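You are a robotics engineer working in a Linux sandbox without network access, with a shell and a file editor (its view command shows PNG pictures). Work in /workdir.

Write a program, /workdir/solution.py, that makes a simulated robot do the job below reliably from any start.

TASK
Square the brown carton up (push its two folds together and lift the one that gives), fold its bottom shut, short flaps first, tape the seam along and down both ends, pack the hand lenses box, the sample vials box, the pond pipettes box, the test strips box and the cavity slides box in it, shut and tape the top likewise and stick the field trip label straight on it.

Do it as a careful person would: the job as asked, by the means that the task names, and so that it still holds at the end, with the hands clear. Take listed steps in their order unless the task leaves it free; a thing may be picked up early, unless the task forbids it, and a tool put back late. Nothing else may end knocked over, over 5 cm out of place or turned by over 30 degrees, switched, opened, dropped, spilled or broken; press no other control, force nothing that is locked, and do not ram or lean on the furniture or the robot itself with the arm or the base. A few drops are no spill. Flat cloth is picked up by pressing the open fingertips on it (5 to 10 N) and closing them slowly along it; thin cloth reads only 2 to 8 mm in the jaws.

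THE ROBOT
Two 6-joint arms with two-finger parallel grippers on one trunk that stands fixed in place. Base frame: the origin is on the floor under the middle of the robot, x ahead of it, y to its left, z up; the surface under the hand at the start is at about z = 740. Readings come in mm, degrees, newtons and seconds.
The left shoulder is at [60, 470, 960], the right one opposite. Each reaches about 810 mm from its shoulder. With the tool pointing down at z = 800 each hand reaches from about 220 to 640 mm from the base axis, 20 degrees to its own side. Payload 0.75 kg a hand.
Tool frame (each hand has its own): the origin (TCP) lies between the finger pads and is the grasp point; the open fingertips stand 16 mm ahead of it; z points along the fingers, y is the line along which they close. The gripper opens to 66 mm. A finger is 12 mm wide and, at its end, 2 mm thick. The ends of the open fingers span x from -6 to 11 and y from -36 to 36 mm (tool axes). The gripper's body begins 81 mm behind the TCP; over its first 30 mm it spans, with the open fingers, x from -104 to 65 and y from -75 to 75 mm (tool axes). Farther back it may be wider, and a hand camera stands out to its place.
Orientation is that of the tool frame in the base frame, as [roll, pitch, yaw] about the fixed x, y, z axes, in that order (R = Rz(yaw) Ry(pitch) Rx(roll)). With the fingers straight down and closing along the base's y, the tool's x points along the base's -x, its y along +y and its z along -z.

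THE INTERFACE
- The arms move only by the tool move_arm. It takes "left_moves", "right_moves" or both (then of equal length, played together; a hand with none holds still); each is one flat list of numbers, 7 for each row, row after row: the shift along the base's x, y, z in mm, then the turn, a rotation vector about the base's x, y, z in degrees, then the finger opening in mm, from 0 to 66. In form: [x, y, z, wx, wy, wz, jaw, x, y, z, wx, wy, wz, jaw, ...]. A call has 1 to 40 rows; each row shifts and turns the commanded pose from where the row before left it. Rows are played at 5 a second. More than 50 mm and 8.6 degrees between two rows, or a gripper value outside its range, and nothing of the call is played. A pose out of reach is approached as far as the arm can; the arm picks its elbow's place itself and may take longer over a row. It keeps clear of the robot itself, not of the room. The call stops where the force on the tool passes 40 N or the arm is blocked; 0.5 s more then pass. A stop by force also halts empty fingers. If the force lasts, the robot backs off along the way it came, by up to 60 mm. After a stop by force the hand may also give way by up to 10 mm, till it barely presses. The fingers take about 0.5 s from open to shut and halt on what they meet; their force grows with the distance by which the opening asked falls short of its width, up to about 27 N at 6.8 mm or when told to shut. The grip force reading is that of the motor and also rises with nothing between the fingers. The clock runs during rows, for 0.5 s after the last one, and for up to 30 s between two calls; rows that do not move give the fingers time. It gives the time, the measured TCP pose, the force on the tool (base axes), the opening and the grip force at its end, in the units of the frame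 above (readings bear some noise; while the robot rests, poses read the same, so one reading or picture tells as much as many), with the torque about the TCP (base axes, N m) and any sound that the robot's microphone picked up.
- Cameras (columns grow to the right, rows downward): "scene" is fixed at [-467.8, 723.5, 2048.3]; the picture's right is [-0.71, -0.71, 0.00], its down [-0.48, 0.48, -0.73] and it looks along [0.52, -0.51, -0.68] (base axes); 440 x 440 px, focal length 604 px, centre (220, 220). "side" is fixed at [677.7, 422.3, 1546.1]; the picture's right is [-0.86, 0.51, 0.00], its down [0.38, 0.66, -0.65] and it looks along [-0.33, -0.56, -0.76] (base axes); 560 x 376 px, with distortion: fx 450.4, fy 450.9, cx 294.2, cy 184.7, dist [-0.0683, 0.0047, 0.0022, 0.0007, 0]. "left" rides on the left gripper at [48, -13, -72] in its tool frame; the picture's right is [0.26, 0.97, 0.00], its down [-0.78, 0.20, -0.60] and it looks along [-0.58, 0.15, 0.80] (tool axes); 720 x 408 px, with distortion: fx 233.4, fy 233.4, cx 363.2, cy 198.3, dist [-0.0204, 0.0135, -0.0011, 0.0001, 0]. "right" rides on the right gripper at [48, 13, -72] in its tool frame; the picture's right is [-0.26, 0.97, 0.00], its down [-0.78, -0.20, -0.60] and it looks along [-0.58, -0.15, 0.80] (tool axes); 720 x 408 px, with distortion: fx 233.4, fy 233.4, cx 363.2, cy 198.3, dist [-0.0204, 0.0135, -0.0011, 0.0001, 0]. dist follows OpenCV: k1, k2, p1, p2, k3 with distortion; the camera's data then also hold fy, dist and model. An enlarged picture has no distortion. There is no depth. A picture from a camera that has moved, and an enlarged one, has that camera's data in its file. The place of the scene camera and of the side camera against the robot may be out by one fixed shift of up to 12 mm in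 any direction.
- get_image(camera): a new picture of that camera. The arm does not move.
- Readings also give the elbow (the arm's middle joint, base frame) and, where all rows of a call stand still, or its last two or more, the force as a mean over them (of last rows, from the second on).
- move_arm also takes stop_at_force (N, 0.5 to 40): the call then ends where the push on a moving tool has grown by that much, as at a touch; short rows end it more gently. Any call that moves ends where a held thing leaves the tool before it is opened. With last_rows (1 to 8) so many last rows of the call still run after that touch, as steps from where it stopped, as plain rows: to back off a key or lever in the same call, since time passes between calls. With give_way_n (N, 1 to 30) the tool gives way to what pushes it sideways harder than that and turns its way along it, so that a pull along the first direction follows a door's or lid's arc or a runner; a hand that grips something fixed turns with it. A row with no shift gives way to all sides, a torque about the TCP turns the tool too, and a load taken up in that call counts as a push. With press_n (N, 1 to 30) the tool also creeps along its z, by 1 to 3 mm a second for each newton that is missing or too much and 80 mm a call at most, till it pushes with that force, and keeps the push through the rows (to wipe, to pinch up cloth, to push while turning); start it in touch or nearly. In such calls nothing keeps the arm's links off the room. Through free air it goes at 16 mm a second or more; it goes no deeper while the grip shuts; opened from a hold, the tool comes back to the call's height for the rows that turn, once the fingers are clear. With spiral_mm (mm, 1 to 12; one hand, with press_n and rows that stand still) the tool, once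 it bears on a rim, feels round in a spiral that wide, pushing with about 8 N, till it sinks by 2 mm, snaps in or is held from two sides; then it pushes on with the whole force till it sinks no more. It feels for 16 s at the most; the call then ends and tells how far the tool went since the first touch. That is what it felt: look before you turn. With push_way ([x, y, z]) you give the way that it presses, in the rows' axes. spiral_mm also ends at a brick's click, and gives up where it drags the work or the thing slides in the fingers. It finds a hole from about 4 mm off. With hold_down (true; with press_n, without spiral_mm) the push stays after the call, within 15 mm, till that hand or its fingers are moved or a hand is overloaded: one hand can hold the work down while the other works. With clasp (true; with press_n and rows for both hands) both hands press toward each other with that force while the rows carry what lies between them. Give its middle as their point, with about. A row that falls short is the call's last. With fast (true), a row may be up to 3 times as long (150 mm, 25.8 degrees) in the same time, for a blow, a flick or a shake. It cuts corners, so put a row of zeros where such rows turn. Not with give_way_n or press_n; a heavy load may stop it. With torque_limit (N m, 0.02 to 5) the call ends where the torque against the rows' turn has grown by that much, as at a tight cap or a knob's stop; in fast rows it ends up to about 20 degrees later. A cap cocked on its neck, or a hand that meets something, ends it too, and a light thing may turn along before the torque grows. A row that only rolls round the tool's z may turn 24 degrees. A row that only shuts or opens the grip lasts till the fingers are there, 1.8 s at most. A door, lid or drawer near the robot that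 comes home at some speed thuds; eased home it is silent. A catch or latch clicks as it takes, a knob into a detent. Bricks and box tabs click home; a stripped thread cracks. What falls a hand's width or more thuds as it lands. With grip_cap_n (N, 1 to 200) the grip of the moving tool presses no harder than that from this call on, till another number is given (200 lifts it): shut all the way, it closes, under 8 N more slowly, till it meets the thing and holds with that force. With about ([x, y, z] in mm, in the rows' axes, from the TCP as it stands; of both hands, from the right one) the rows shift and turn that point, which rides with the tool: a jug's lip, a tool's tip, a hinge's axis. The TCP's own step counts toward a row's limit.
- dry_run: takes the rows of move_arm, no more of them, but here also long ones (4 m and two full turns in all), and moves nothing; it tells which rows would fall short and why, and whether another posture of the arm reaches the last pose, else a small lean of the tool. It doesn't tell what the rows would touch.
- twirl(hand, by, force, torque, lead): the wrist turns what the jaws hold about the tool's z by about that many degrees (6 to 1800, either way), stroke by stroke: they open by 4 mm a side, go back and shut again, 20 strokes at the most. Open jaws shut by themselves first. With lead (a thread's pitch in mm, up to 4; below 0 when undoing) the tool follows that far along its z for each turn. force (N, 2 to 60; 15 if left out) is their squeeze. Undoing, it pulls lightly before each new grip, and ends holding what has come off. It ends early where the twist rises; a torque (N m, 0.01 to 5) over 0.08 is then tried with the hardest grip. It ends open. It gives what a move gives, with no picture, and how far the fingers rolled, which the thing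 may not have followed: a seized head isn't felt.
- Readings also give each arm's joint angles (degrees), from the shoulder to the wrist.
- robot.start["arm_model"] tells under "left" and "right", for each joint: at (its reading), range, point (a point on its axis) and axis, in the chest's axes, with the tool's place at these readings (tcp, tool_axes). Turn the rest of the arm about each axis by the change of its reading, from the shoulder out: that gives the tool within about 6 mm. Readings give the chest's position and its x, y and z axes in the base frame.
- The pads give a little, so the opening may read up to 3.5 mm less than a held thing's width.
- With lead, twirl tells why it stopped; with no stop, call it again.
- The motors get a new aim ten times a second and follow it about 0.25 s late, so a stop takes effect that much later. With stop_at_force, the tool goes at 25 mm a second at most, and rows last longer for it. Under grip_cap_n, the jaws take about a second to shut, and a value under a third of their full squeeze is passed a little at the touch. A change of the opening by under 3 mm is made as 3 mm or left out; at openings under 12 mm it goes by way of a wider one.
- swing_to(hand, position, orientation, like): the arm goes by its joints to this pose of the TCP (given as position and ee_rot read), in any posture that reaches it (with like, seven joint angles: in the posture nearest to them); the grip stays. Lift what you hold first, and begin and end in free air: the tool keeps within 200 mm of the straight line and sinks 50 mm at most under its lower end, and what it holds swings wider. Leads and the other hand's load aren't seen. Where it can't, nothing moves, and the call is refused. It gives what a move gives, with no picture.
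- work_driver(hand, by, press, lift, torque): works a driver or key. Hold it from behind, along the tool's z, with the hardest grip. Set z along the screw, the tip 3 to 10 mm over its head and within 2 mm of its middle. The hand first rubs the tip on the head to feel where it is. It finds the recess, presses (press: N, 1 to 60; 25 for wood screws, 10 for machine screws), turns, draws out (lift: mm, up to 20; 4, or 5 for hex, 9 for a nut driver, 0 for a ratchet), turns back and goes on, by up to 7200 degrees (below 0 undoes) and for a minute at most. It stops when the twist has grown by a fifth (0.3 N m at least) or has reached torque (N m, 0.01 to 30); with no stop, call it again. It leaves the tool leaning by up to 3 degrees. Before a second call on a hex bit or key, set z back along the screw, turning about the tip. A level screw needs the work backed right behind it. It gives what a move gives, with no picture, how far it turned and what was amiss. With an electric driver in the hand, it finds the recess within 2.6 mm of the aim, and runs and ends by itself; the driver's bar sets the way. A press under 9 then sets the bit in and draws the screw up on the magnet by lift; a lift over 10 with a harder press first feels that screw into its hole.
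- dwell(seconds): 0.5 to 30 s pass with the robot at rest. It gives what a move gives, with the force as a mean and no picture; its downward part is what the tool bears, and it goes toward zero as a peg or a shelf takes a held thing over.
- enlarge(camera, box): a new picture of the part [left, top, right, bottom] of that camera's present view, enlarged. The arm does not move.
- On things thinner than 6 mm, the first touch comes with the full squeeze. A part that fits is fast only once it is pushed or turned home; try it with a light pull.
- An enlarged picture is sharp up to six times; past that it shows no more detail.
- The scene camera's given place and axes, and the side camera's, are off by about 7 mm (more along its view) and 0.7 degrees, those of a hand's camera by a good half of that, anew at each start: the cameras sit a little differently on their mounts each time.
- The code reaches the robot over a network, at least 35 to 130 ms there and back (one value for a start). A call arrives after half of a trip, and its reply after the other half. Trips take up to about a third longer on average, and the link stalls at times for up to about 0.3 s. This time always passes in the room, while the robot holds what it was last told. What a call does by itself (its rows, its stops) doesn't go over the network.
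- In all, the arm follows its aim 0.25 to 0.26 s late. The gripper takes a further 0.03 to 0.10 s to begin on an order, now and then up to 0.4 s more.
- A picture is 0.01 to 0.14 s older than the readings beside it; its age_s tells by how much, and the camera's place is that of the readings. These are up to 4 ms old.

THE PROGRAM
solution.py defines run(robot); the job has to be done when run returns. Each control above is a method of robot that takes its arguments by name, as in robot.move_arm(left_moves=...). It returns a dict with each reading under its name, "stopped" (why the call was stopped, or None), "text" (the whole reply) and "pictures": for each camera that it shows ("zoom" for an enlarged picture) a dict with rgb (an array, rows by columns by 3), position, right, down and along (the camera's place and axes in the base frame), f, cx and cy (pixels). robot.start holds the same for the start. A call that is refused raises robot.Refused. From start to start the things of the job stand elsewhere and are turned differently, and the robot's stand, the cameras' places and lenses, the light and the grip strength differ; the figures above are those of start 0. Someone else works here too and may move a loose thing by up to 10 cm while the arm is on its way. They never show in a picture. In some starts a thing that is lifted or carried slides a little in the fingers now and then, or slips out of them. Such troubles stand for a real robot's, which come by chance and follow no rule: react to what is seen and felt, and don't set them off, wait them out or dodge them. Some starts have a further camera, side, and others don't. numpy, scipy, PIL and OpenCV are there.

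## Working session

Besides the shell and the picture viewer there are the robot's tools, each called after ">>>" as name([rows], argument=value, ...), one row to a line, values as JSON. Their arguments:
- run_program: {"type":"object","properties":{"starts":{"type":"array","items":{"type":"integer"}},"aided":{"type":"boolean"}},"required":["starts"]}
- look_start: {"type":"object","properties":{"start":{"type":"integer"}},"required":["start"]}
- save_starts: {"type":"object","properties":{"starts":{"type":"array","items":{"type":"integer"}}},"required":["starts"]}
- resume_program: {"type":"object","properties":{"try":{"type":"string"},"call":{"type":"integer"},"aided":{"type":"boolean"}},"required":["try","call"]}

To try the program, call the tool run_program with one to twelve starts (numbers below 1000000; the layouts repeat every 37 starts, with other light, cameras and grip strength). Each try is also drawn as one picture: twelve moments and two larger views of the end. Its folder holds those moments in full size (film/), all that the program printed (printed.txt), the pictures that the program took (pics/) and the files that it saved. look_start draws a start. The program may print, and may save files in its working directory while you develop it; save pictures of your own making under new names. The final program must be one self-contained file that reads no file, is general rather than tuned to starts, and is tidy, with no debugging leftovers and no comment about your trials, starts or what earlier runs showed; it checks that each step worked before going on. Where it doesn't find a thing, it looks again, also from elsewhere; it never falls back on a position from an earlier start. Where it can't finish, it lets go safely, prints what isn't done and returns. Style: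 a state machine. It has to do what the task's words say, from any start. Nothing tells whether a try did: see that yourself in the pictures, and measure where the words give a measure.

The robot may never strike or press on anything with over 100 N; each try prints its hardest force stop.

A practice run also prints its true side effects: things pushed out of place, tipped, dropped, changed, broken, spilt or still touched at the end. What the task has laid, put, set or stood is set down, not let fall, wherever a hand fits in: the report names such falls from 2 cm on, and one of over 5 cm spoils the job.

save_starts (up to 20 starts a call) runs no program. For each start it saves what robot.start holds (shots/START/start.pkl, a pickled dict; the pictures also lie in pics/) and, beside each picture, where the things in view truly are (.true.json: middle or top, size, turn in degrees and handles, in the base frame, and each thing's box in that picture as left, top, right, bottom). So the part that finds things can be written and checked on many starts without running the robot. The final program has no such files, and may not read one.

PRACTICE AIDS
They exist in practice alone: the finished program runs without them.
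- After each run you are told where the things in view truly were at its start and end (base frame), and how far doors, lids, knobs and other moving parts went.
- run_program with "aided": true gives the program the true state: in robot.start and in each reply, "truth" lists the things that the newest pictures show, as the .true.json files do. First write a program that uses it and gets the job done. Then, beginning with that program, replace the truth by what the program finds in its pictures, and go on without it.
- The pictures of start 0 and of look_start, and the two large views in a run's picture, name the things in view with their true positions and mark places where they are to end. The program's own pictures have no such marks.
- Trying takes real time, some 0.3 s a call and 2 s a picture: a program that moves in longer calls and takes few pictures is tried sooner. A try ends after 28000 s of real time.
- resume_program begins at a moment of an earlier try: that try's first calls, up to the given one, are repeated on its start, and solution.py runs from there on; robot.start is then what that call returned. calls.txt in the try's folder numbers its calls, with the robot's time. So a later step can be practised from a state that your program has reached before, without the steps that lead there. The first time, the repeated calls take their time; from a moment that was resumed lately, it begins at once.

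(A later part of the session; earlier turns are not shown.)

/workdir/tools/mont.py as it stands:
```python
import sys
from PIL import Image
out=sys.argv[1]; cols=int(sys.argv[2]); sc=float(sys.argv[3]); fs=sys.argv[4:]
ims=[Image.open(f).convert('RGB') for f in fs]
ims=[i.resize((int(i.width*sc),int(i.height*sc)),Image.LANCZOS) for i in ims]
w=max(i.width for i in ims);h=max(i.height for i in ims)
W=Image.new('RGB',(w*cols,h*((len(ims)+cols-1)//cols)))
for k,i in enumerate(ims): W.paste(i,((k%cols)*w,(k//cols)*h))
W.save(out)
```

```bash
cd /workdir && cat src/job.py src/dev.py src/dev2.py; cat tools/mk.sh tools/last.sh tools/fake.py tools/off.py
```

```text
class Job:
    """The states of the job; each returns the name of the next one."""

    def __init__(self, rig, eyes):
        self.rig, self.eyes = rig, eyes
        self.carton, self.boxes, self.gun, self.label = None, {}, None, None
        self.load = {hand: np.zeros((0, 3)) for hand in HANDS}
        self.in_hand = None

    # Moving about

    def things(self, *left_out):
        """The loose and fixed things of the room as obstacles."""
        blocks = FIXTURES + [block(T, -BOXES[name] / 2, BOXES[name] / 2)
                             for name, T in self.boxes.items() if name not in left_out]
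        if self.carton and "carton" not in left_out:
            blocks.append(self.carton.hull())
        if self.gun is not None and "gun" not in left_out:
            blocks += [block(self.gun, *part) for part in GUN_PARTS]
        if self.label is not None:
            blocks.append(block(self.label, (-62, -50, -80), (62, 96, 2)))
        return blocks

    def go(self, hand, joints, jaw=None, without=()):
        arm, other = self.rig.arms[hand], self.rig.arms["left" if hand == "right" else "right"]
        blocks = self.things(*without) + arm_blocks(other.hand, other.joints, other.width)
        on_tool = np.vstack([hand_skin(max(arm.width, jaw or 0)), self.load[hand]])
        why = self.rig.sweep(hand, find_way(hand, arm.goal_joints, joints, on_tool, blocks), jaw)
        if why:
            raise Trouble(f"the {hand} arm was held up on its way ({why})")

    def begin(self, hand, poses, jaw=None, without=()):
        """Brings a hand through free air to the first of these poses, in a posture that serves for all of them."""
        joints, spare = best_posture(hand, poses)
        if spare < -2:
            raise Trouble(f"the {hand} arm cannot reach {poses[0][:3, 3].round()}")
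        self.go(hand, joints, jaw, without)

    def park(self, *hands):
        for hand in hands:
            self.go(hand, PARKED[hand])

    # The flat carton

    def survey(self):
        self.eyes.calibrate()
        self.park(*HANDS)
        self.carton, self.boxes, self.gun, self.label = self.eyes.everything()
        return "open_carton"

    def open_carton(self):
        rig, F = self.rig, self.carton.foot
        left_end, right_end = -LONG / 2, LONG / 2 + SHORT
        arc = [raised_fold(F, a) for a in (0, 45, 90, 135)]
        self.begin("left", [chisel("left", F, left_end - 14, z) for z in (45, 0)], SHUT)
        self.begin("right", [chisel("right", F, right_end + 14, 45)] + arc, OPEN)
        rig.move(left=chisel("left", F, left_end - 14, 8), right=chisel("right", F, right_end + 14, 8), step=15)
        rig.move(left=chisel("left", F, left_end - 14, 0, -6 * Z), right=chisel("right", F, right_end + 14, 0, -6 * Z),
                 step=4, hold=1)
        tips = {"left": FINGERTIP, "right": FINGERTIP - Y * OPEN / 2}
        level = {hand: apply(rig.arms[hand].pose, tips[hand])[2] - MAT for hand in HANDS}
        log("level", level)
        FL, FR = shifted(F, Z * (level["left"] + DEV.get("zl", 1.5))), shifted(F, Z * (level["right"] + DEV.get("zr", 4.5)))

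        def span():
            return np.linalg.norm(np.subtract(*[apply(rig.arms[hand].pose, tips[hand]) for hand in HANDS]))

        rig.move(left=[chisel("left", FL, left_end - 12, 3), chisel("left", FL, left_end - 6, 0)],
                 right=[raised_fold(FR, 1, off=12), raised_fold(FR, 0, off=6)], step=4, hold=1)
        rig.settle(*HANDS, within=0.6)
        rig.move(left=chisel("left", FL, left_end + 1, 0, X * 6), right=raised_fold(FR, 0, 6, off=-1), step=3, hold=1)
        flat = span()
        rig.move(right=raised_fold(FR, 8, 8, off=-1), step=5)
        log("span", flat, span())
        rig.move(left=chisel("left", FL, left_end, 0, X * 20), right=raised_fold(FR, 12, 20), step=4, hold=1)
        log("span", span())
        rig.move(right=[raised_fold(FR, a, 20) for a in (20, 28)], step=8, hold=1)
        log("span", span())
        peek(self)
        if not 5 < flat - span() < 20:
            raise Trouble("the fold did not give")
        rig.move(left=[chisel("left", FL, left_end, 0, X * 12)] * 4,
                 right=[raised_fold(FR, a, 14) for a in (40, 55, 70, 84)], step=12)
        rig.move(right=raised_fold(FR, 86, 18, 5), step=6)
        peek(self)
        rig.move(left=[chisel("left", FL, left_end - 20, 5), chisel("left", FL, left_end - 120, 130)])
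        rig.move(right=[raised_fold(FR, a, push, 6) for a, push in ((95, 18), (105, 16), (120, 12), (134, 10))], step=12)
        peek(self)
        rig.move(right=[raised_fold(FR, a, off=off) for a, off in ((125, 0), (110, 0), (95, 0), (85, 8), (75, 70))], step=16)
        self.carton = self.eyes.carton(self.carton.but(opening=85, **dict(zip("xy", F[:2, 3]))))
        return "stand_bottom_up"

    def carry_carton(self, end, grip, dips, turn):
        """Clasps the carton by its end walls, turns it about its length and sets it down as `end`."""
        rig, A, B = self.rig, self.carton.pose, end.pose
        back = B @ pose(rot(X, -turn))
        way = [(A, dips[0]), (shifted(A, 12 * Z), dips[0])]
        for t in np.linspace(0, 1, 2 + abs(turn) // 22):
            C = blend(A, back, t) @ pose(rot(X, turn * t))
            lowest = apply(C @ inverse(A), self.carton.corners())[:, 2].min()
            way.append((shifted(C, Z * (MAT + (48 if turn else 14) - lowest)), dips[0] + (dips[1] - dips[0]) * t))
        way.append((shifted(B, 14 * Z), dips[1]))

        def both(*stops, **how):
            return {hand: [clasp(hand, C, grip, dip, **how) for C, dip in stops] for hand in HANDS}

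        for hand in HANDS:
            self.begin(hand, [clasp(hand, shifted(A, 25 * Z), grip, dips[0], off=50)] + both(*way)[hand], 40.0)
        rig.move(**both(way[0], off=12), hold=1)
        rig.move(**both(way[0], force=9), step=4, hold=1)
        rig.move(**both(*way[1:], force=9), step=16)
        peek(self)
        rig.move(**both((shifted(B, Z), dips[1]), force=9), step=4, hold=1)
        rig.move(**both((shifted(B, Z), dips[1]), off=10), step=5)
        rig.move(**both((shifted(B, 25 * Z), dips[1]), off=55))
        self.carton = self.eyes.carton(end)

    def stand_bottom_up(self):
        self.carry_carton(self.carton.but(stance="bottom up", opening=90, **SITE), (0, 40, -1), (0, -12), -90)
        return "brace_carton"

    def brace_carton(self):
        """Creases one short flap inward, where it keeps the walls square."""
        rig, B = self.rig, self.carton.rim
        self.begin("right", [on_flap_top(B, 0, 120)] + [on_flap_top(B, a) for a in (0, 55)], OPEN)
        rig.move(right=on_flap_top(B, 0), step=16, hold=1)
        rig.grip("right", SHUT)
        site = self.carton.but(**SITE).rim @ pose(None, -X * LONG / 2) @ pose(rot(Z, -6)) @ pose(None, X * LONG / 2)
        rig.move(right=[on_flap_top(blend(B, site, a / 55), a) for a in (10, 20, 30, 40, 48, 55, 55)], step=12, hold=1)
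        B = site
        peek(self)
        rig.move(right=[on_flap_top(B, a) for a in (45, 35, 26)], step=12, hold=1)
        rig.grip("right", 24)
        rig.move(right=on_flap_top(B, 26, 120))
        self.carton = self.eyes.carton(self.carton.but(bottom=(0, 0, 0, 26)))
        return "fold_short_flaps"

    # Shutting the upper end

    @property
    def end(self):
        return "top" if self.carton.stance == "upright" else "bottom"

    def fold_short_flaps(self):
        rig, B = self.rig, self.carton.rim
        left, right = self.carton.flaps[self.end][[3, 1]]
        shares = np.linspace(0, 1, 10)
        lefts = [on_left_flap(B, a, force=np.interp(a - left, [0, 20], [0, 5])) for a in left + shares * (93 - left)]
        rights = [on_right_flap(B, a, force=np.interp(a - right, [0, 20], [0, 4.5])) for a in right + shares * (93 - right)]
        above = shifted(on_right_flap(B, right, 14), 50 * Z)
        self.begin("left", [on_left_flap(B, left, 45)] + lefts, 30.0)
        self.begin("right", [above] + rights + [wedge(B, OPEN / 2, -26)], OPEN)
        rig.move(left=on_left_flap(B, left, 6), right=on_right_flap(B, right, 6), step=15, hold=1)
        rig.settle(*HANDS)
        rig.quiet=False
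        rig.move(left=lefts[:5], right=rights[:5], step=9, hold=1)
        peek(self)
        rig.move(left=lefts[5:], right=rights[5:], step=9, hold=1)
        peek(self)
        rig.move(right=[wedge(B, 42, -8, -5 * Z), wedge(B, OPEN / 2, -16, -5 * Z), wedge(B, OPEN / 2, -26, -6 * Z)], step=5, hold=1)
        log("tip", apply(inverse(B) @ rig.right.pose, FINGERTIP))
        peek(self)
        rig.move(left=[on_left_flap(B, 85, 10), shifted(on_left_flap(B, 60, 50), 40 * Z)], step=15)
        self.carton = self.eyes.carton(self.carton.but(**{self.end: self.carton.flaps[self.end] * (1, 0, 1, 0) + (0, 90, 0, 90)}))
        return "fold_long_flaps"

    def long_flaps(self):
        """The angles of the near and the far long flap at the upper end."""
        return self.carton.flaps[self.end][[2, 0] if self.end == "top" else [0, 2]]

    def fold_long_flaps(self):
        rig, B = self.rig, self.carton.rim
        near, far = self.long_flaps()
        self.begin("left", [shifted(on_near_flap(B, near, 25), 60 * Z)] + [on_near_flap(B, a) for a in (near, 45, 90)], SHUT)
        rig.move(left=on_near_flap(B, near, 10))
        rig.move(left=[on_near_flap(B, a, force=4.5) for a in np.linspace(near, 90, 8)], step=10, hold=1)
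        peek(self)
        rig.move(right=wedge(B, OPEN / 2, -18), jaw={"right": 15}, step=3)
        rig.move(right=wedge(B, OPEN / 2, 100))
        self.begin("right", [on_far_flap(B, far, 150, 65)] + [on_far_flap(B, a) for a in (far, 30, 78)], 50.0)
        rig.move(right=[on_far_flap(B, far, 125), on_far_flap(B, far)], step=20, hold=1)
        rig.grip("right", SHUT)
        rig.move(right=[on_far_flap(B, a) for a in np.linspace(far, 78, 8)[1:]], step=10, hold=1)
        peek(self)
        rig.move(left=shifted(rig.left.pose, 60 * Z))
        self.carton = self.carton.but(**{self.end: (60, 88, 60, 88)})
        self.begin("left", [holding_down(B, 12, z) for z in (60, 0)])
        rig.move(left=holding_down(B, 12, 12, -4 * Z), step=10)
        rig.grip("right", 10)
        rig.move(right=on_far_flap(B, 78, 150), step=10)
        rig.move(left=holding_down(B, 12, 0, -12 * Z), right=shifted(on_far_flap(B, 78, 170), 90 * Z), step=20, hold=1)
        self.carton = self.eyes.carton(self.carton.but(**{self.end: (90, 90, 90, 90)}))
        return "fetch_gun"

    # The tape

    def fetch_gun(self):
        rig, G = self.rig, self.gun
        low = lifting_gun(G, 0)
        self.begin("right", [shifted(low, 110 * Z), low, lifting_gun(G, 60)], 45.0)
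        rig.move(right=[shifted(low, 40 * Z), shifted(low, 2 * Z)], step=20, hold=1)
        if abs(rig.grip("right", SHUT) - 21.6) > 3:
            raise Trouble("the gun's handle is not in the jaws")
        high = shifted(lifting_gun(G, 60), 110 * Z)
        rig.move(right=[lifting_gun(G, a) for a in (10, 20, 30, 40, 50, 60)] + [high], step=20)
        self.gun_home, self.gun = G, None
        pinch = apply(high, PINCH) - 60 * G[:3, 0]

        def tilted(angle):
            return placed(rot(G[:3, 1], -angle) @ high[:3, :3], PINCH, pinch)

        for tilt in (32, 38, 44, 50):
            rig.move(right=tilted(tilt), turn=3, hold=3)
            self.in_hand = self.eyes.gun_in_hand()
            if swing_of(self.in_hand) > 11:
                break
        rig.move(right=tilted(swing_of(self.in_hand)), turn=3)
        self.load["right"] = apply(self.in_hand, GUN_SKIN)
        return "tape_seam"

    def tape_seam(self):
        rig, B = self.rig, self.carton.rim
        end, top = LONG / 2 + CARD + ROLLER_RADIUS, CARD / 2 + ROLLER_RADIUS

        def gun(u, z, rake, push=0.0, way=0.0):
            """The roller at (u, z), pushing toward the right turned down by `way` degrees."""
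            return carrying_gun(gun_on_seam(B, u, z, rake), self.in_hand, B[:3, :3] @ rot(Y, way) @ X * push)

        def roll(*stops, step=8):
            rig.move(right=[gun(*stop) for stop in stops], step=step, turn=4, hold=1)
            log(stops[-1], end=""); self.eyes.gun_in_hand(B)

        P = DEV.get("push", 6)
        rig.quiet = False
        aside = 25 * B[:3, 1]
        rig.move(right=[shifted(gun(190, 55, 62), aside), shifted(gun(0, 70, 55), aside), shifted(gun(-90, 60, 55), aside),
                        gun(-end - 25, 25, 64), gun(-end - 22, -20, 78)], step=24, turn=4, hold=1)
        self.in_hand = self.eyes.gun_in_hand(B)
        roll((-end - 8, -46, 83), step=10)
        rig.move(left=holding_down(B, 12, 0, vec(-2, 0, -20)))
        roll((-end, -46, 83, P), step=3)
        roll((-end, -22, 81, P), (-end, 0, 78, P))
        roll((-end + 4, 10, 77, P, 25), (-end + 12, 16, 76, P, 50), (-end + 24, 16, 75, P, 80), (-88, top, 75, P + 1, 90), step=5)
        peek(self)
        rig.move(left=[holding_down(B, 12, 0, -3 * Z), holding_down(B, 12, 20), holding_down(B, -48, 25), holding_down(B, -48, 0, -16 * Z)], step=12, hold=1)
        roll((-40, top, 58, P + 2, 90), (30, top, 36, P + 1, 90), (90, top, 14, P, 90), step=12)
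        for u in (100, 104, 108, 112):
            roll((u, top - (u - 100) / 4, 12, P, 90), step=4)
        roll((end - 3, 2, 12, P, 150), step=4)
        roll((end, -8, 12, P, 180), step=4)
        roll((end, -25, 12, P, 180))
        roll((end, -48, 12, P, 180))
        roll((end, -50, 35, P, 180))
        roll((end, -52, 50, P, 180))
        roll((end, -54, 60, P, 180))
        roll((end + 30, -50, 60), (end + 60, 20, 70), step=15)
        rig.move(left=[holding_down(B, -48, 0, -3 * Z), holding_down(B, -48, 60)])
        peek(self, 330)
        return "put_gun_back"

    def put_gun_back(self):
        rig, G = self.rig, self.gun_home

        def lowering(angle, lift=0.0):
            T = lifting_gun(G, angle)
            tilt = rot(G[:3, 1], -angle * 0.5)
            return placed(tilt @ T[:3, :3], PINCH, apply(T, PINCH) + Z * lift)

        self.begin("right", [lowering(62, 70), lowering(62), lowering(0)])
        self.eyes.gun_in_hand()
        rig.move(right=[lowering(a, 4) for a in (62, 50, 40, 30, 20, 10, 0)], step=16, hold=1)
        rig.grip("right", 45)
        rig.move(right=lowering(0, 110))
        self.gun, self.load["right"] = G, np.zeros((0, 3))
        inspect(self)
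        return "turn_upright" if self.end == "bottom" else "stick_label"

    def run(self, state="survey"):
        while state:
            mark(self, state)
            state = getattr(self, state)()


import os,pickle,time,json,sys
np.set_printoptions(precision=1,suppress=True,linewidth=220)
LOG=open('log.txt','w',buffering=1)
def log(*a,**k): print(*a,file=LOG,**k)
def things(r):
    t=r['truth']
    if isinstance(t,dict): t=t['things']
    return {x['name'].replace('brown carton ',''):x for x in t}
class DevRig(Rig):
    quiet=False
    def __init__(s,robot):
        super().__init__(robot); s.n=0; s.truth=things(robot.start) if robot.start.get('truth') else {}
        s.cams={c:View(p) for c,p in robot.start.get('pictures',{}).items() if c in('scene','side')}; s.jlog=[]
    def call(s,name,**k):
        s.n+=1; r=super().call(name,**k); s.reply=r
        if r.get('truth'): s.truth.update(things(r)); s.fresh=things(r)
        if name in('move_arm','swing_to'):
            hs=[h for h in HANDS if h+'_moves' in k or k.get('hand')==h]
            extra=[f'{a}={v}' for a,v in r.items() if not a.startswith(('left_','right_','chest','text','time_s','pictures','stopped','truth')) and 'joints allow' not in a and 'stops so far' not in a]
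            for h in hs: s.jlog.append((h,s.arms[h].sent.copy(),s.arms[h].read_joints.copy(),s.arms[h].force.copy(),np.array(r[h+'_torque']))); pickle.dump(s.jlog,open('jlog.pkl','wb'))
            if not s.quiet or r['stopped'] or extra: log(s.n,'t%.0f'%r['time_s'],*[f"{h[0]} p{a.pose[:3,3]} e{a.pose[:3,3]-a.goal[:3,3]} F{a.force.round()} w{a.width}" for h in hs for a in [s.arms[h]]],r['stopped'] or '',*extra)
            if r['stopped'] and 'stop_at_force' not in k and not DEV.get('goon'): raise Trouble('dev: stopped')
        return r
    def look(s,hand,box=None):
        v=super().look(hand,box); v.n=s.n; v.truth=dict(getattr(s,'fresh',{})); v.cam=hand
        d=dict(v.__dict__); pickle.dump(d,open(f'pics/v{s.n:04d}.pkl','wb')); os.makedirs('show',exist_ok=True); cv2.imwrite(f'show/{s.n:04d}_{hand}.png',v.rgb[...,::-1]); return v
    def zoom(s,cam,P,size):
        c=s.cams[cam]; u,v=c.project(P); h=size/2*c.f/np.linalg.norm(np.array(P)-c.eye)
        return s.look(cam,[max(0,u-h),max(0,v-h),min(c.width,u+h),min(c.height,v+h)])
    def view(s,P,size=450,cams=('scene','side')):
        T={}
        for c in cams:
            if c in s.cams: s.zoom(c,P,size); T.update(getattr(s,'fresh',{}))
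        s.state(T)
    def state(s,t):
        ab=lambda k:''.join(w[0].upper() if w!='bottom' else 'b' for w in k.split()[:2]).replace('T','t').replace('W','w')
        log('   TRUTH',{k:(t[k]['centre'],t[k].get('yaw'),t[k].get('tilt')) for k in ('brown carton','red tape gun') if k in t},' '.join(f"{ab(k)}={v['now']:.0f}" for k,v in sorted(t.items()) if 'now' in v))
    def save(s,/,**extra):
        pickle.dump(dict(arms={h:dict(a.__dict__) for h,a in s.arms.items()},n=s.n,cams={c:dict(v.__dict__) for c,v in s.cams.items()},truth=s.truth,extra=extra),open(f'state_{s.n}.pkl','wb')); log('SAVED',s.n)
    def load(s,run,n):
        d=pickle.load(open(f'/workdir/runs/{run}/state_{n}.pkl','rb')); s.n=d['n']; s.truth=d['truth']
        for h in HANDS: s.arms[h].__dict__.update(d['arms'][h])
        s.cams={c:asview(v) for c,v in d['cams'].items()}
        return d['extra']
def asview(d):
    v=View.__new__(View); v.__dict__.update(d); return v
def up(h,T): return postures(h,T)[0]


def closeup(g,h,P,size):
    v=g.look(h); u,w=v.project(P); r=max(size/2*v.f/np.linalg.norm(np.array(P)-v.eye),20)
    return g.look(h,[max(0,u-r*1.5),max(0,w-r),min(v.width,u+r*1.5),min(v.height,w+r)])
def camat(h,eye,yaw,dip,roll=0):
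    T=aimed((0,0,0),yaw,dip,roll); return shifted(T,np.array(eye)-T[:3,:3]@vec(48,13*SIDE[h],-72))
def held(R,point,at): return pose(R,np.asarray(at,float)-R@np.asarray(point,float))
SURVEY={'right':[[-18,-9,112,-1,82,-8],[1,2,95,-4,85,-59],[35,-1,111,-37,36,-90],[50,10,95,-45,80,-45],[44,-21,140,-5,26,8],[37,-15,110,-2,81,27],[47,26,63,3,100,18],[47,29,64,0,87,107],[33,14,97,37,71,70],[10,7,101,50,81,85]],
'left':[[61,41,41,0,86,1],[47,35,52,4,96,57],[50,-2,98,-3,80,41],[70,5,105,-45,70,-8],[54,6,102,-19,44,-85],[19,2,96,-9,79,-110],[29,3,90,-3,91,-31],[21,10,98,51,100,2],[41,10,99,23,67,-32],[35,28,64,30,100,-11]]}
def sweep2(g,ends):
    starts={h:g.arms[h].goal_joints for h in ends}; n=1
    for h,q in ends.items():
        P=[forward(h,p)[0] for p in np.linspace(starts[h],q,13)]
        n=max(n,12*(np.array([gap(a,b) for a,b in zip(P,P[1:])])/(38,6.5)).max(),np.abs(q-starts[h]).max()/9)
    g.drive({h:list(np.linspace(starts[h],q,int(np.ceil(n))+1)[1:]) for h,q in ends.items()},1)
class TrueEyes:
    def __init__(s,rig): s.rig=rig
    def calibrate(s):
        g=s.rig; views=[]
        if 'loaded' in DEV: return
        for k in range(10):
            sweep2(g,{h:vec(*SURVEY[h][k]) for h in HANDS}); views+=[g.look(h) for h in HANDS]
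        r=calibrate(g,views); log('cal',len(r),np.median(r),(r<1).mean()); os.system('rm -rf show')
    def see(s,P,size=500,show=True):
        g=s.rig; T={}
        for c in g.cams:
            if show and (c=='side' or 'side' not in g.cams): g.zoom(c,P,size)
            else: g.call('enlarge',camera=c,box=[0,0,g.cams[c].width,g.cams[c].height])
            T.update(g.fresh)
        return T
    def everything(s):
        s.see(vec(400,-100,750),900); T=s.rig.truth; P=lambda t:pose(rot(Z,t['yaw']),t['centre'])
        return s.carton(Carton('lying',350,-200,-90,2)),{k:P(T[k+' box']) for k in BOXES},P(T['red tape gun']),P(T['field trip label'])
    def carton(s,guess):
        T=s.see(guess.pose[:3,3]); s.rig.state(T)
        from scipy.optimize import least_squares
        fl={e:[T.get(f'{k} {e} flap',{}).get('now',a) for k,a in zip(SIDES,guess.flaps[e])] for e in ('bottom','top')}
        op=[T[k+' wall']['now'] if k!='back' else 180-T[k+' wall']['now'] for k in SIDES[1:] if k+' wall' in T]
        c=guess.but(opening=np.mean(op) if op else guess.opening,**fl)
        def miss(p):
            r=[]
            for k,(W,lo,hi) in c.but(x=p[0],y=p[1],yaw=p[2]).panels().items():
                n='brown carton' if k=='front' else k+' wall' if isinstance(k,str) else f'{k[0]} {k[1]} flap'
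                if n in T: r.append(apply(W,(np.array(lo)+hi)/2)-T[n]['centre'])
            return np.ravel(r)
        f=least_squares(miss,[c.x,c.y,c.yaw]); c=c.but(x=f.x[0],y=f.x[1],yaw=f.x[2])
        log('   CARTON',c.stance,f.x,'open %.1f'%c.opening,'res',np.abs(f.fun.reshape(-1,3)).max(0),'dz %.1f'%-f.fun[2::3].mean()); return c
    def gun_in_hand(s,B=None):
        g=s.rig
        for c in g.cams:
            g.call('enlarge',camera=c,box=[0,0,g.cams[c].width,g.cams[c].height])
            if 'red tape gun' in g.fresh: break
        else: log('gun unseen'); return gun_in_hand(9)
        t=g.fresh['red tape gun']; I=inverse(g.right.pose); c=apply(I,t['centre']); h=apply(I,t['handles'][0]); d=c-h
        sw=np.degrees(np.arctan2(d[0],d[2])); p=np.degrees(np.arcsin(d[1]/np.linalg.norm(d)))-10.4
        H=pose(gun_in_hand(sw,p)[:3,:3],c); r=apply(g.right.pose@H,GUN_ROLLER)
        log('   gun pivot',apply(H,GUN_GRIP+(0,0,-12)),'swing %.1f pitch %.1f w %.1f'%(sw,p,g.right.width),'roller',r if B is None else apply(inverse(B),r),'carton',g.fresh.get('brown carton',{}).get('centre'))
        return H@pose(None,GUN_GRIP)@pose(rot(Z,-p))@pose(None,-GUN_GRIP)
DEV={}
def peek(job,size=450):
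    if DEV.get('peek',1): job.rig.state(job.eyes.see(job.carton.pose[:3,3]+30*Z,size))
def inspect(job):
    g=job.rig; B=job.carton.rim
    job.begin('right',[B@placed(aimed(180,25),(48,13,-72),(260,0,50))],OPEN)
    v=g.look('right'); u,w=v.project(apply(B,(109,0,-15))); g.look('right',[u-130,w-90,u+130,w+90]); log(g.truth['red tape gun'])
class Stop(BaseException): pass
def mark(job,state):
    log('==',state,job.rig.n)
    if job.rig.n!=DEV.get('loaded'): job.rig.save(state=state,job={k:v for k,v in job.__dict__.items() if k not in('rig','eyes','carton')},carton=job.carton and dict(job.carton.__dict__))
    if state==DEV.get('stop') and job.rig.n!=DEV.get('loaded') or not hasattr(job,state): raise Stop
def start(robot,run=None,n=None,state=None,quiet=True,eyes=None,**dev):
    DEV.update(dev); g=DevRig(robot); g.quiet=quiet; job=Job(g,(eyes or TrueEyes)(g))
    if run:
        e=g.load(run,n); DEV['loaded']=n; job.__dict__.update(e.get('job',{})); state=state or e.get('state')
        if e.get('carton'): job.carton=Carton.__new__(Carton); job.carton.__dict__.update(e['carton'])
    return job,state or 'survey'
def play(job,state):
    try: job.run(state)
    except Stop: pass
    except Trouble as t: log('TROUBLE',t); peek(job)
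#!/bin/bash
# build dev solution.py: mk.sh 'python args for start()'  or  mk.sh exp/X.py
cd /workdir; cat src/head.py src/kin.py src/rig.py src/view.py src/room.py src/model.py src/moves.py src/dev.py src/job.py src/dev2.py > solution.py
if [ -f "$1" ]; then cat "$1" >> solution.py; else printf 'def run(robot):\n    play(*start(robot,%s))\n' "$1" >> solution.py; fi
python3 -c "import ast;ast.parse(open('solution.py').read())"
#!/bin/bash
# show log + montage of the pictures named in shown.txt (or matching pattern) of the latest run: last.sh cols scale [pattern]
cd /workdir; d=$(ls -d runs/* | sort -V | tail -1); echo $d; cat $d/log.txt | cut -c1-330; grep -A12 Traceback $d/printed.txt | tail -5
python3 tools/mont.py tmp/a.png ${1:-4} ${2:-0.7} $(ls $d/show/*.png | grep -E "${3:-.}")
# offline dry run of the job with perfect tracking: fake.py START [state]
import sys,os,pickle,json,glob
sys.path.insert(0,'/workdir/tools'); from lay import truth
os.chdir('/tmp')
for _f in ['head','kin','rig','view','room','model','moves','dev','job','dev2']: exec(compile(open(f'/workdir/src/{_f}.py').read(),f'/workdir/src/{_f}.py','exec'))
log=print; GIVE=GIVE*0; FRICTION=FRICTION*0
class Fake:
    def __init__(s):
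        s.q={h:PARKED[h].copy() for h in HANDS}; s.T={h:forward(h,s.q[h])[0] for h in HANDS}; s.jaw={h:66 for h in HANDS}; s.t=0; s.start=s.reply(); s.reset()
    def reset(s): s.m={h:(99,999) for h in HANDS}
    def reply(s):
        r={'stopped':None,'time_s':s.t}
        for h in HANDS:
            q=s.q[h]+sag(h,s.q[h]); T=forward(h,q)[0]
            r.update({h+'_ee_rot':Rotation.from_matrix(T[:3,:3]).as_euler('xyz',degrees=True),h+'_position':T[:3,3],h+'_joint angles':np.insert(q,2,0),h+'_force':np.zeros(3),h+'_grip_width':max(s.jaw[h],21.6),h+'_gripper_force':0})
        return r
    def move_arm(s,**k):
        for h in HANDS:
            R=np.reshape(k.get(h+'_moves',[]),(-1,7))
            for r in R:
                assert np.linalg.norm(r[:3])<=50 and np.linalg.norm(r[3:6])<=8.6,r
                s.T[h]=pose(from_rotvec(r[3:6])@s.T[h][:3,:3],s.T[h][:3,3]+r[:3]); s.q[h]=nearest_posture(h,s.T[h],s.q[h]); s.jaw[h]=r[6]
                s.m[h]=np.minimum(s.m[h],(joint_margin(s.q[h]),clearance(apply(s.T[h],HAND_SKIN),JOB.things('carton'))))
        s.t+=.2*max(len(k.get(h+'_moves',[]))/7 for h in HANDS)+.6
        return s.reply()
class FakeEyes:
    def calibrate(s): pass
    def everything(s):
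        T=truth(START); P=lambda t:pose(rot(Z,t['yaw']),t['centre']); c=T['brown carton']; p=apply(P(c),(70,0,0))
        return Carton('lying',*p[:2],c['yaw'],2),{k:P(T[k+' box']) for k in BOXES if k+' box' in T},pose(rot(Z,10),(439,-519 if START==8 else -580,769)),P(T['field trip label'])
    def carton(s,g): return g
    def gun_in_hand(s,*a): return gun_in_hand(9)
    def __getattr__(s,n): return lambda g=None,*a,**k:g
def peek(*a): pass
def mark(job,state):
    print('   ',{h:np.round(m) for h,m in ROB.m.items()},'t%.0f'%ROB.t); ROB.reset(); print('==',state)
    if not hasattr(job,state): raise Stop
if __name__=='__main__':
    START=int(sys.argv[1]); ROB=Fake(); JOB=Job(Rig(ROB),FakeEyes()); DEV['fake']=1
    try: JOB.run()
    except Stop: pass
import os
_c=os.getcwd(); os.chdir('/tmp')
for _f in ['head','kin','rig','room','model','moves']: exec(compile(open(f'/workdir/src/{_f}.py').read(),f'/workdir/src/{_f}.py','exec'))
os.chdir(_c)
np.set_printoptions(precision=0,suppress=True,linewidth=200)
def show(n,h,P,blocks=FIXTURES):
    q,m=best_posture(h,P)
    if q is None: print(n,'unreach'); return
    tr=follow(h,P,q); c=min(clearance(apply(T,HAND_SKIN),blocks) for T in P)
    print(n,'m %.0f clr %.0f'%(m,c),np.min(tr,0),np.max(tr,0))
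```

```bash
cd /workdir && tools/last.sh 4 0.6 && cat runs/066_start8/log.txt | cut -c1-250 | head -90
```

```text
runs/067_start8
== tape_seam 135
136 t213 r p[ 304.9  -30.1 1118.4] e[-0.5  0.3 -9.3] F[ -5. -13. -11.] w21.6 
   gun pivot [ 6.7 -0.2 15.8] swing 20.0 pitch -0.5 w 21.6 roller [-141.7    1.1  -24.4] carton [244.0, -152.0, 858.0]
138 t215 r p[ 304.1  -22.4 1095.7] e[-0.   0.7 -8.2] F[ -5. -14. -10.] w21.6 
(-129.0, -46, 83)   gun pivot [ 6.9  0.3 16.2] swing 19.6 pitch -0.4 w 21.6 roller [-128.4    2.4  -48. ] carton [244.0, -152.0, 858.0]
140 t216 l p[ 320.4 -148.1  912.6] e[ 8.8 -6.4 45. ] F[-0. -9. 25.] w0.0 
141 t218 r p[ 306.4  -28.  1095.8] e[-7.   9.3 -5.3] F[ -5.  -8. -12.] w22.7 
(-121.0, -46, 83, 6)   gun pivot [ 7.6  1.2 16.9] swing 19.8 pitch 6.2 w 22.7 roller [-121.4    2.   -49. ] carton [247.0, -152.0, 858.0]
143 t220 r p[ 303.4  -46.9 1138.5] e[-9.3 11.6 -8.5] F[ 5. 20. -1.] w22.7  heard=rip
(-121.0, 0, 78, 6)   gun pivot [ 7.6  1.7 16.7] swing 19.7 pitch 5.5 w 22.7 roller [-119.3   -0.8   -5.9] carton [247.0, -152.0, 858.0]
145 t223 r p[ 300.7  -91.5 1151. ] e[-2.5  4.9 -1.6] F[ 5. 14.  6.] w22.4  heard=rip
(-88, 14.0, 75, 7, 90)   gun pivot [ 7.1  1.2 17.6] swing 20.0 pitch 4.2 w 22.4 roller [-110.8   -6.    10.1] carton [247.0, -152.0, 858.0]
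   TRUTH {'brown carton': ([247.0, -152.0, 858.0], -90.0, 90), 'red tape gun': ([311.0, -43.0, 1065.0], 92.0, 90)} Bb=90 Bw=93 Fb=90 Lb=90 Lw=87 Rb=90 Rw=87
149 t228 l p[ 257.5 -117.3  911.4] e[ 5.4 -6.2 30.6] F[-2.  6. 20.] w0.0 
150 t235 r p[ 301.7 -465.6 1009.6] e[0.8 1.7 1.3] F[-2.  6.  3.] w22.7  heard=rip, rip, rip, rip
(90, 14.0, 14, 6, 90)   gun pivot [ 8.4 -0.1 18.2] swing 19.9 pitch 5.6 w 22.7 roller [87.  -1.  10.7] carton [245.0, -198.0, 856.0]
152 t237 r p[ 302.2 -478.8 1000.7] e[1.3 1.6 0.1] F[-3.  6.  2.] w22.7  heard=rip
(100, 14.0, 12, 6, 90)   gun pivot [ 8.7 -0.4 18.1] swing 19.6 pitch 5.8 w 22.7 roller [96.5 -1.  11.1] carton [245.0, -198.0, 856.0]
154 t238 r p[ 301.8 -482.3 1000.2] e[0.9 2.1 0.6] F[-2.  6.  2.] w22.7 
(104, 13.0, 12, 6, 90)   gun pivot [ 9.4  0.2 18.1] swing 19.7 pitch 5.7 w 22.7 roller [99.5 -2.1 11.1] carton [245.0, -198.0, 856.0]
156 t239 r p[ 302.2 -486.3  999.4] e[1.4 2.1 0.9] F[-4.  6.  4.] w22.7 
(108, 12.0, 12, 6, 90)   gun pivot [ 8.9  0.1 18.4] swing 19.7 pitch 6.1 w 22.7 roller [102.7  -1.3  12.5] carton [245.0, -198.0, 856.0]
158 t241 r p[ 302.2 -489.9  998.7] e[1.4 2.5 1.2] F[-3.  5.  3.] w22.7 
(112, 11.0, 12, 6, 90)   gun pivot [ 8.9 -0.4 18.1] swing 19.8 pitch 6.0 w 22.7 roller [106.7  -1.4  11.5] carton [245.0, -198.0, 856.0]
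160 t242 r p[ 301.5 -493.4  986. ] e[ 0.8  0.1 -2. ] F[ 0. -0.  1.] w21.8 
(118.0, 2, 12, 6, 150)   gun pivot [ 8.5 -1.2 19.5] swing 19.4 pitch 2.0 w 21.8 roller [104.7  -1.9  11.4] carton [245.0, -198.0, 856.0]
162 t244 r p[ 301.5 -494.6  973.9] e[ 0.7  1.3 -3.7] F[ 0.  0. -2.] w21.6 
(121.0, -8, 12, 6, 180)   gun pivot [ 9.4 -1.5 19.4] swing 19.1 pitch -1.0 w 21.6 roller [102.2  -2.7  12.4] carton [245.0, -198.0, 856.0]
164 t245 r p[ 302.  -495.3  959.5] e[ 1.3  0.4 -1.1] F[ 1. -1.  4.] w21.8 
(121.0, -25, 12, 6, 180)   gun pivot [ 8.7 -1.5 19.1] swing 19.2 pitch 1.4 w 21.8 roller [100.3  -2.8  12.2] carton [245.0, -198.0, 856.0]
166 t247 r p[ 300.6 -494.2  937.6] e[0.2 1.3 0.1] F[ 1. -2.  7.] w22.7 
(121.0, -48, 12, 6, 180)   gun pivot [ 9.2 -0.2 18.4] swing 19.6 pitch 6.1 w 22.7 roller [96.7 -5.6 12.7] carton [245.0, -198.0, 856.0]
168 t250 r p[ 303.3 -444.3 1024. ] e[1.5 1.8 5.1] F[ 0. -3.  1.] w22.7  heard=rip, rip
(121.0, -50, 35, 6, 180)   gun pivot [ 9.1 -0.2 18.7] swing 19.5 pitch 6.1 w 22.7 roller [71.5  3.2 11.2] carton [245.0, -198.0, 856.0]
170 t252 r p[ 305.  -392.1 1070. ] e[ 3.3  4.4 10.7] F[-2. -2.  6.] w23.0  heard=rip
(121.0, -52, 50, 6, 180)   gun pivot [ 8.8  0.6 18.6] swing 19.1 pitch 6.1 w 23.0 roller [49.8 10.4 11.7] carton [245.0, -198.0, 856.0]
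172 t254 r p[ 302.1 -352.1 1095.1] e[ 1.6  6.1 17.4] F[ 0. -2. 10.] w23.0  heard=rip
(121.0, -54, 60, 6, 180)   gun pivot [ 8.8  0.9 18.1] swing 19.3 pitch 5.7 w 23.0 roller [36.1  9.6 10.5] carton [245.0, -198.0, 856.0]
174 t257 r p[ 303.6 -387.1 1153.3] e[ 2.  -1.5 -8.2] F[ -4.  -2. -11.] w21.8  heard=rip, rip
(181.0, 20, 70)   gun pivot [ 7.5  0.1 19.5] swing 19.3 pitch -1.6 w 21.8 roller [183.2   1.9  11.1] carton [246.0, -198.0, 856.0]
176 t259 l p[ 256.  -118.7  970.1] e[ 0.1  0.8 -4.1] F[ 0. -3. -4.] w0.0 
   TRUTH {'brown carton': ([245.0, -198.0, 856.0], -91.0, 89), 'red tape gun': ([316.0, -337.0, 1066.0], 89.0, 90)} Bb=90 Bw=93 Fb=90 Lb=90 Lt=0 Lw=87 Rb=90
== put_gun_back 178
SAVED 178
179 t261 r p[ 497.3 -526.2 1025.7] e[ -2.1   0.4 -10. ] F[-9.  2. -6.] w21.6  heard=snap
   gun pivot [ 7.6 -0.3 19.4] swing 19.3 pitch -1.8 w 21.6 roller [ 558.7 -555.7  792.1] carton [245.0, -198.0, 856.0]
181 t266 r p[ 369.6 -549.1  771. ] e[-0.6  0.3 -2. ] F[-6.  1.  5.] w21.6 
182 t269 r p[ 369.7 -549.3  770.9] e[-0.5  0.1 -2.1] F[ 2. -0.  1.] w44.8 
183 t270 r p[ 369.9 -548.8  878.4] e[-0.3  0.6 -0.6] F[ 2. -0. -6.] w44.8 
184 t274 r p[ 328.  -329.3  967. ] e[ 0.8  0.7 -0.1] F[ 8. -2. -4.] w65.8 
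  File "solution.py", line 1169, in play
    try: job.run(state)
         ~~~~~~~^^^^^^^
  File "solution.py", line 1098, in run
    state = getattr(self, state)()
== fetch_gun 122
   gun pivot [ 5.4  0.5 14.5] swing -1.0 pitch -0.8 w 21.6 roller [ 566.3 -551.1  872.1] carton [244.0, -152.0, 858.0]
   gun pivot [ 6.7  0.  14.5] swing 8.8 pitch 0.3 w 21.6 roller [ 552.9 -548.5  862.1] carton [244.0, -152.0, 858.0]
   gun pivot [ 6.9  0.1 14.2] swing 10.7 pitch -0.4 w 21.6 roller [ 566.7 -548.6  870.9] carton [244.0, -152.0, 858.0]
   gun pivot [ 7.6  0.6 13.6] swing 19.9 pitch -0.5 w 21.6 roller [ 555.2 -550.3  864.1] carton [244.0, -152.0, 858.0]
== tape_seam 135
SAVED 135
136 t213 r p[ 304.8  -30.1 1118.6] e[-0.6  0.3 -9.1] F[ -6. -13. -12.] w21.6 
   gun pivot [ 6.7 -0.2 16. ] swing 20.0 pitch -0.5 w 21.6 roller [-141.7    1.1  -24.4] carton [244.0, -152.0, 858.0]
138 t215 r p[ 304.   -22.5 1095.7] e[-0.   0.6 -8.3] F[ -6. -14. -12.] w21.6 
(-129.0, -46, 83)   gun pivot [ 7.   0.4 16.1] swing 20.3 pitch -0.4 w 21.6 roller [-128.4   -0.   -48. ] carton [244.0, -152.0, 858.0]
140 t216 l p[ 319. -146.  913.] e[ 7.4 -7.3 44.8] F[ 1. -8. 18.] w0.0 
141 t218 r p[ 306.   -27.7 1096.6] e[-7.3  9.6 -4.7] F[ -5.  -7. -12.] w22.7 
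(-121.0, -46, 83, 6)   gun pivot [ 7.1  1.  16.8] swing 20.0 pitch 6.2 w 22.7 roller [-121.4    1.7  -48. ] carton [244.0, -152.0, 858.0]
143 t219 r p[ 303.8  -38.7 1114.4] e[-9.1 11.2 -7.9] F[ 8. 24.  3.] w22.7  heard=rip
(-121.0, -25, 80, 6)   gun pivot [ 6.9  1.7 16.7] swing 19.8 pitch 5.5 w 22.7 roller [-119.3    0.1  -30. ] carton [244.0, -152.0, 858.0]
145 t221 r p[ 303.8  -63.  1134. ] e[-8.6 12.  -6.2] F[ 6. 20.  4.] w22.7  heard=rip
(-121.0, -5, 74, 6)   gun pivot [ 7.2  0.7 17.1] swing 20.4 pitch 6.1 w 22.7 roller [-121.2   -2.3   -9.4] carton [244.0, -152.0, 858.0]
147 t224 r p[ 300.7 -134.9 1137. ] e[-2.5  3.5 -3.9] F[ 6. 11.  3.] w22.4  heard=rip
(-99.0, 14.0, 62, 6, 90)   gun pivot [ 7.   0.7 17.5] swing 20.0 pitch 3.8 w 22.4 roller [-112.2   -6.     9.7] carton [244.0, -152.0, 858.0]
149 t227 r p[ 296.4 -171.7 1137.2] e[-6.7 11.7  1.9] F[ 6. 15.  2.] w22.7 
(-62, 14.0, 60, 8, 90)   gun pivot [ 7.3  0.2 17.8] swing 18.1 pitch 5.9 w 22.7 roller [-92.2  -4.8  17.5] carton [242.0, -152.0, 858.0]
   TRUTH {'brown carton': ([242.0, -152.0, 858.0], -90.0, 90), 'red tape gun': ([309.0, -103.0, 1067.0], 87.0, 89)} Bb=90 Bw=93 Fb=89 Lb=90 Lw=87 Rb=90 Rw=87
153 t231 l p[ 261.2 -144.6  915.2] e[ 7.1 -5.8 34.6] F[-2. 11. 22.] w0.0  heard=rip
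154 t236 r p[ 302.8 -431.  1078.4] e[2.4 2.  1.8] F[1. 2. 6.] w22.7  heard=rip, rip, rip, rip
(99.0, 14.0, 34, 8, 90)   gun pivot [ 7.8  0.5 17. ] swing 19.2 pitch 6.0 w 22.7 roller [97.3  2.6 12.3] carton [241.0, -155.0, 856.0]
156 t240 r p[ 300.2 -471.4 1025.3] e[-1.3  0.8 -5.1] F[ 0.  1. -2.] w21.6 
(121.0, -5, 25, 6, 180)   gun pivot [ 8.4 -1.1 18.5] swing 17.8 pitch -1.2 w 21.6 roller [98.7  1.5 14.1] carton [241.0, -155.0, 856.0]
158 t242 r p[ 301.9 -471.5 1008.7] e[ 0.5  0.6 -1.4] F[ 0. -2.  4.] w21.8 
(121.0, -25, 25, 6, 180)   gun pivot [ 8.8 -1.1 18.1] swing 17.6 pitch 1.1 w 21.8 roller [93.   3.9 10.8] carton [241.0, -155.0, 856.0]
160 t243 r p[ 302.1 -471.2  986.5] e[1.  0.7 1.7] F[ 0. -1.  9.] w22.7  heard=rip
(121.0, -50, 25, 6, 180)   gun pivot [ 8.7 -0.6 16.7] swing 18.1 pitch 6.6 w 22.7 roller [85.   2.7 13.8] carton [241.0, -155.0, 856.0]
   TRUTH {'brown carton': ([241.0, -155.0, 856.0], -91.0, 89), 'red tape gun': ([314.0, -374.0, 988.0], 88.0, 90)} Bb=90 Bw=93 Fb=90 Ft=-2 Lb=90 Lw=87 Rb=90
164 t246 r p[ 303.7 -410.3 1055.2] e[1.8 4.2 8.5] F[-2. -2.  4.] w22.7  heard=rip
(121.0, -52, 45, 6, 180)   gun pivot [ 8.6  0.5 17.2] swing 18.1 pitch 6.1 w 22.7 roller [58.1 10.4 12.3] carton [241.0, -155.0, 856.0]
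166 t249 r p[ 302.  -351.1 1095. ] e[ 1.6  7.2 17.1] F[-0. -2.  8.] w23.0 
(121.0, -54, 60, 6, 180)   gun pivot [ 8.   0.6 17.4] swing 18.1 pitch 6.1 w 23.0 roller [35.6 15.  12. ] carton [241.0, -155.0, 856.0]
168 t252 r p[ 304.3 -386.5 1154.6] e[ 2.7 -0.9 -7.2] F[ -5.  -0. -11.] w22.4  heard=snap
(181.0, 20, 70)   gun pivot [ 7.3 -0.6 18.3] swing 17.8 pitch -4.9 w 22.4 roller [197.4   8.7  11.6] carton [242.0, -155.0, 856.0]
170 t253 l p[ 259.8 -145.5  968.9] e[ 2.1  2.1 -9.8] F[ 0. -1. -6.] w0.0 
   TRUTH {'brown carton': ([228.0, -147.0, 921.0], -92.0, 107), 'red tape gun': ([319.0, -342.0, 1067.0], 84.0, 89)} Bb=90 Bw=93 Fb=90 Ft=-1 Lb=90 Lw=87 Rb=90
== put_gun_back 172
SAVED 172
173 t256 r p[ 498.8 -527.8 1025.2] e[ -0.6  -1.2 -10.5] F[-9.  2. -6.] w21.8 
   gun pivot [ 7.9 -0.6 17.6] swing 21.2 pitch -1.9 w 21.8 roller [ 551.9 -560.4  791.5] carton [228.0, -147.0, 923.0]
175 t261 r p[ 369.2 -548.9  770.4] e[-1.   0.5 -2.6] F[-7.  0.  4.] w21.6 
176 t263 r p[ 369.2 -549.   770.3] e[-1.   0.4 -2.7] F[ 1. -1.  0.] w44.8 
177 t265 r p[ 370.6 -548.5  877.5] e[ 0.4  0.9 -1.5] F[ 1. -1. -6.] w44.8 
None [ 439. -519.  769.] 10.0
== turn_upright 179
SAVED 179
```

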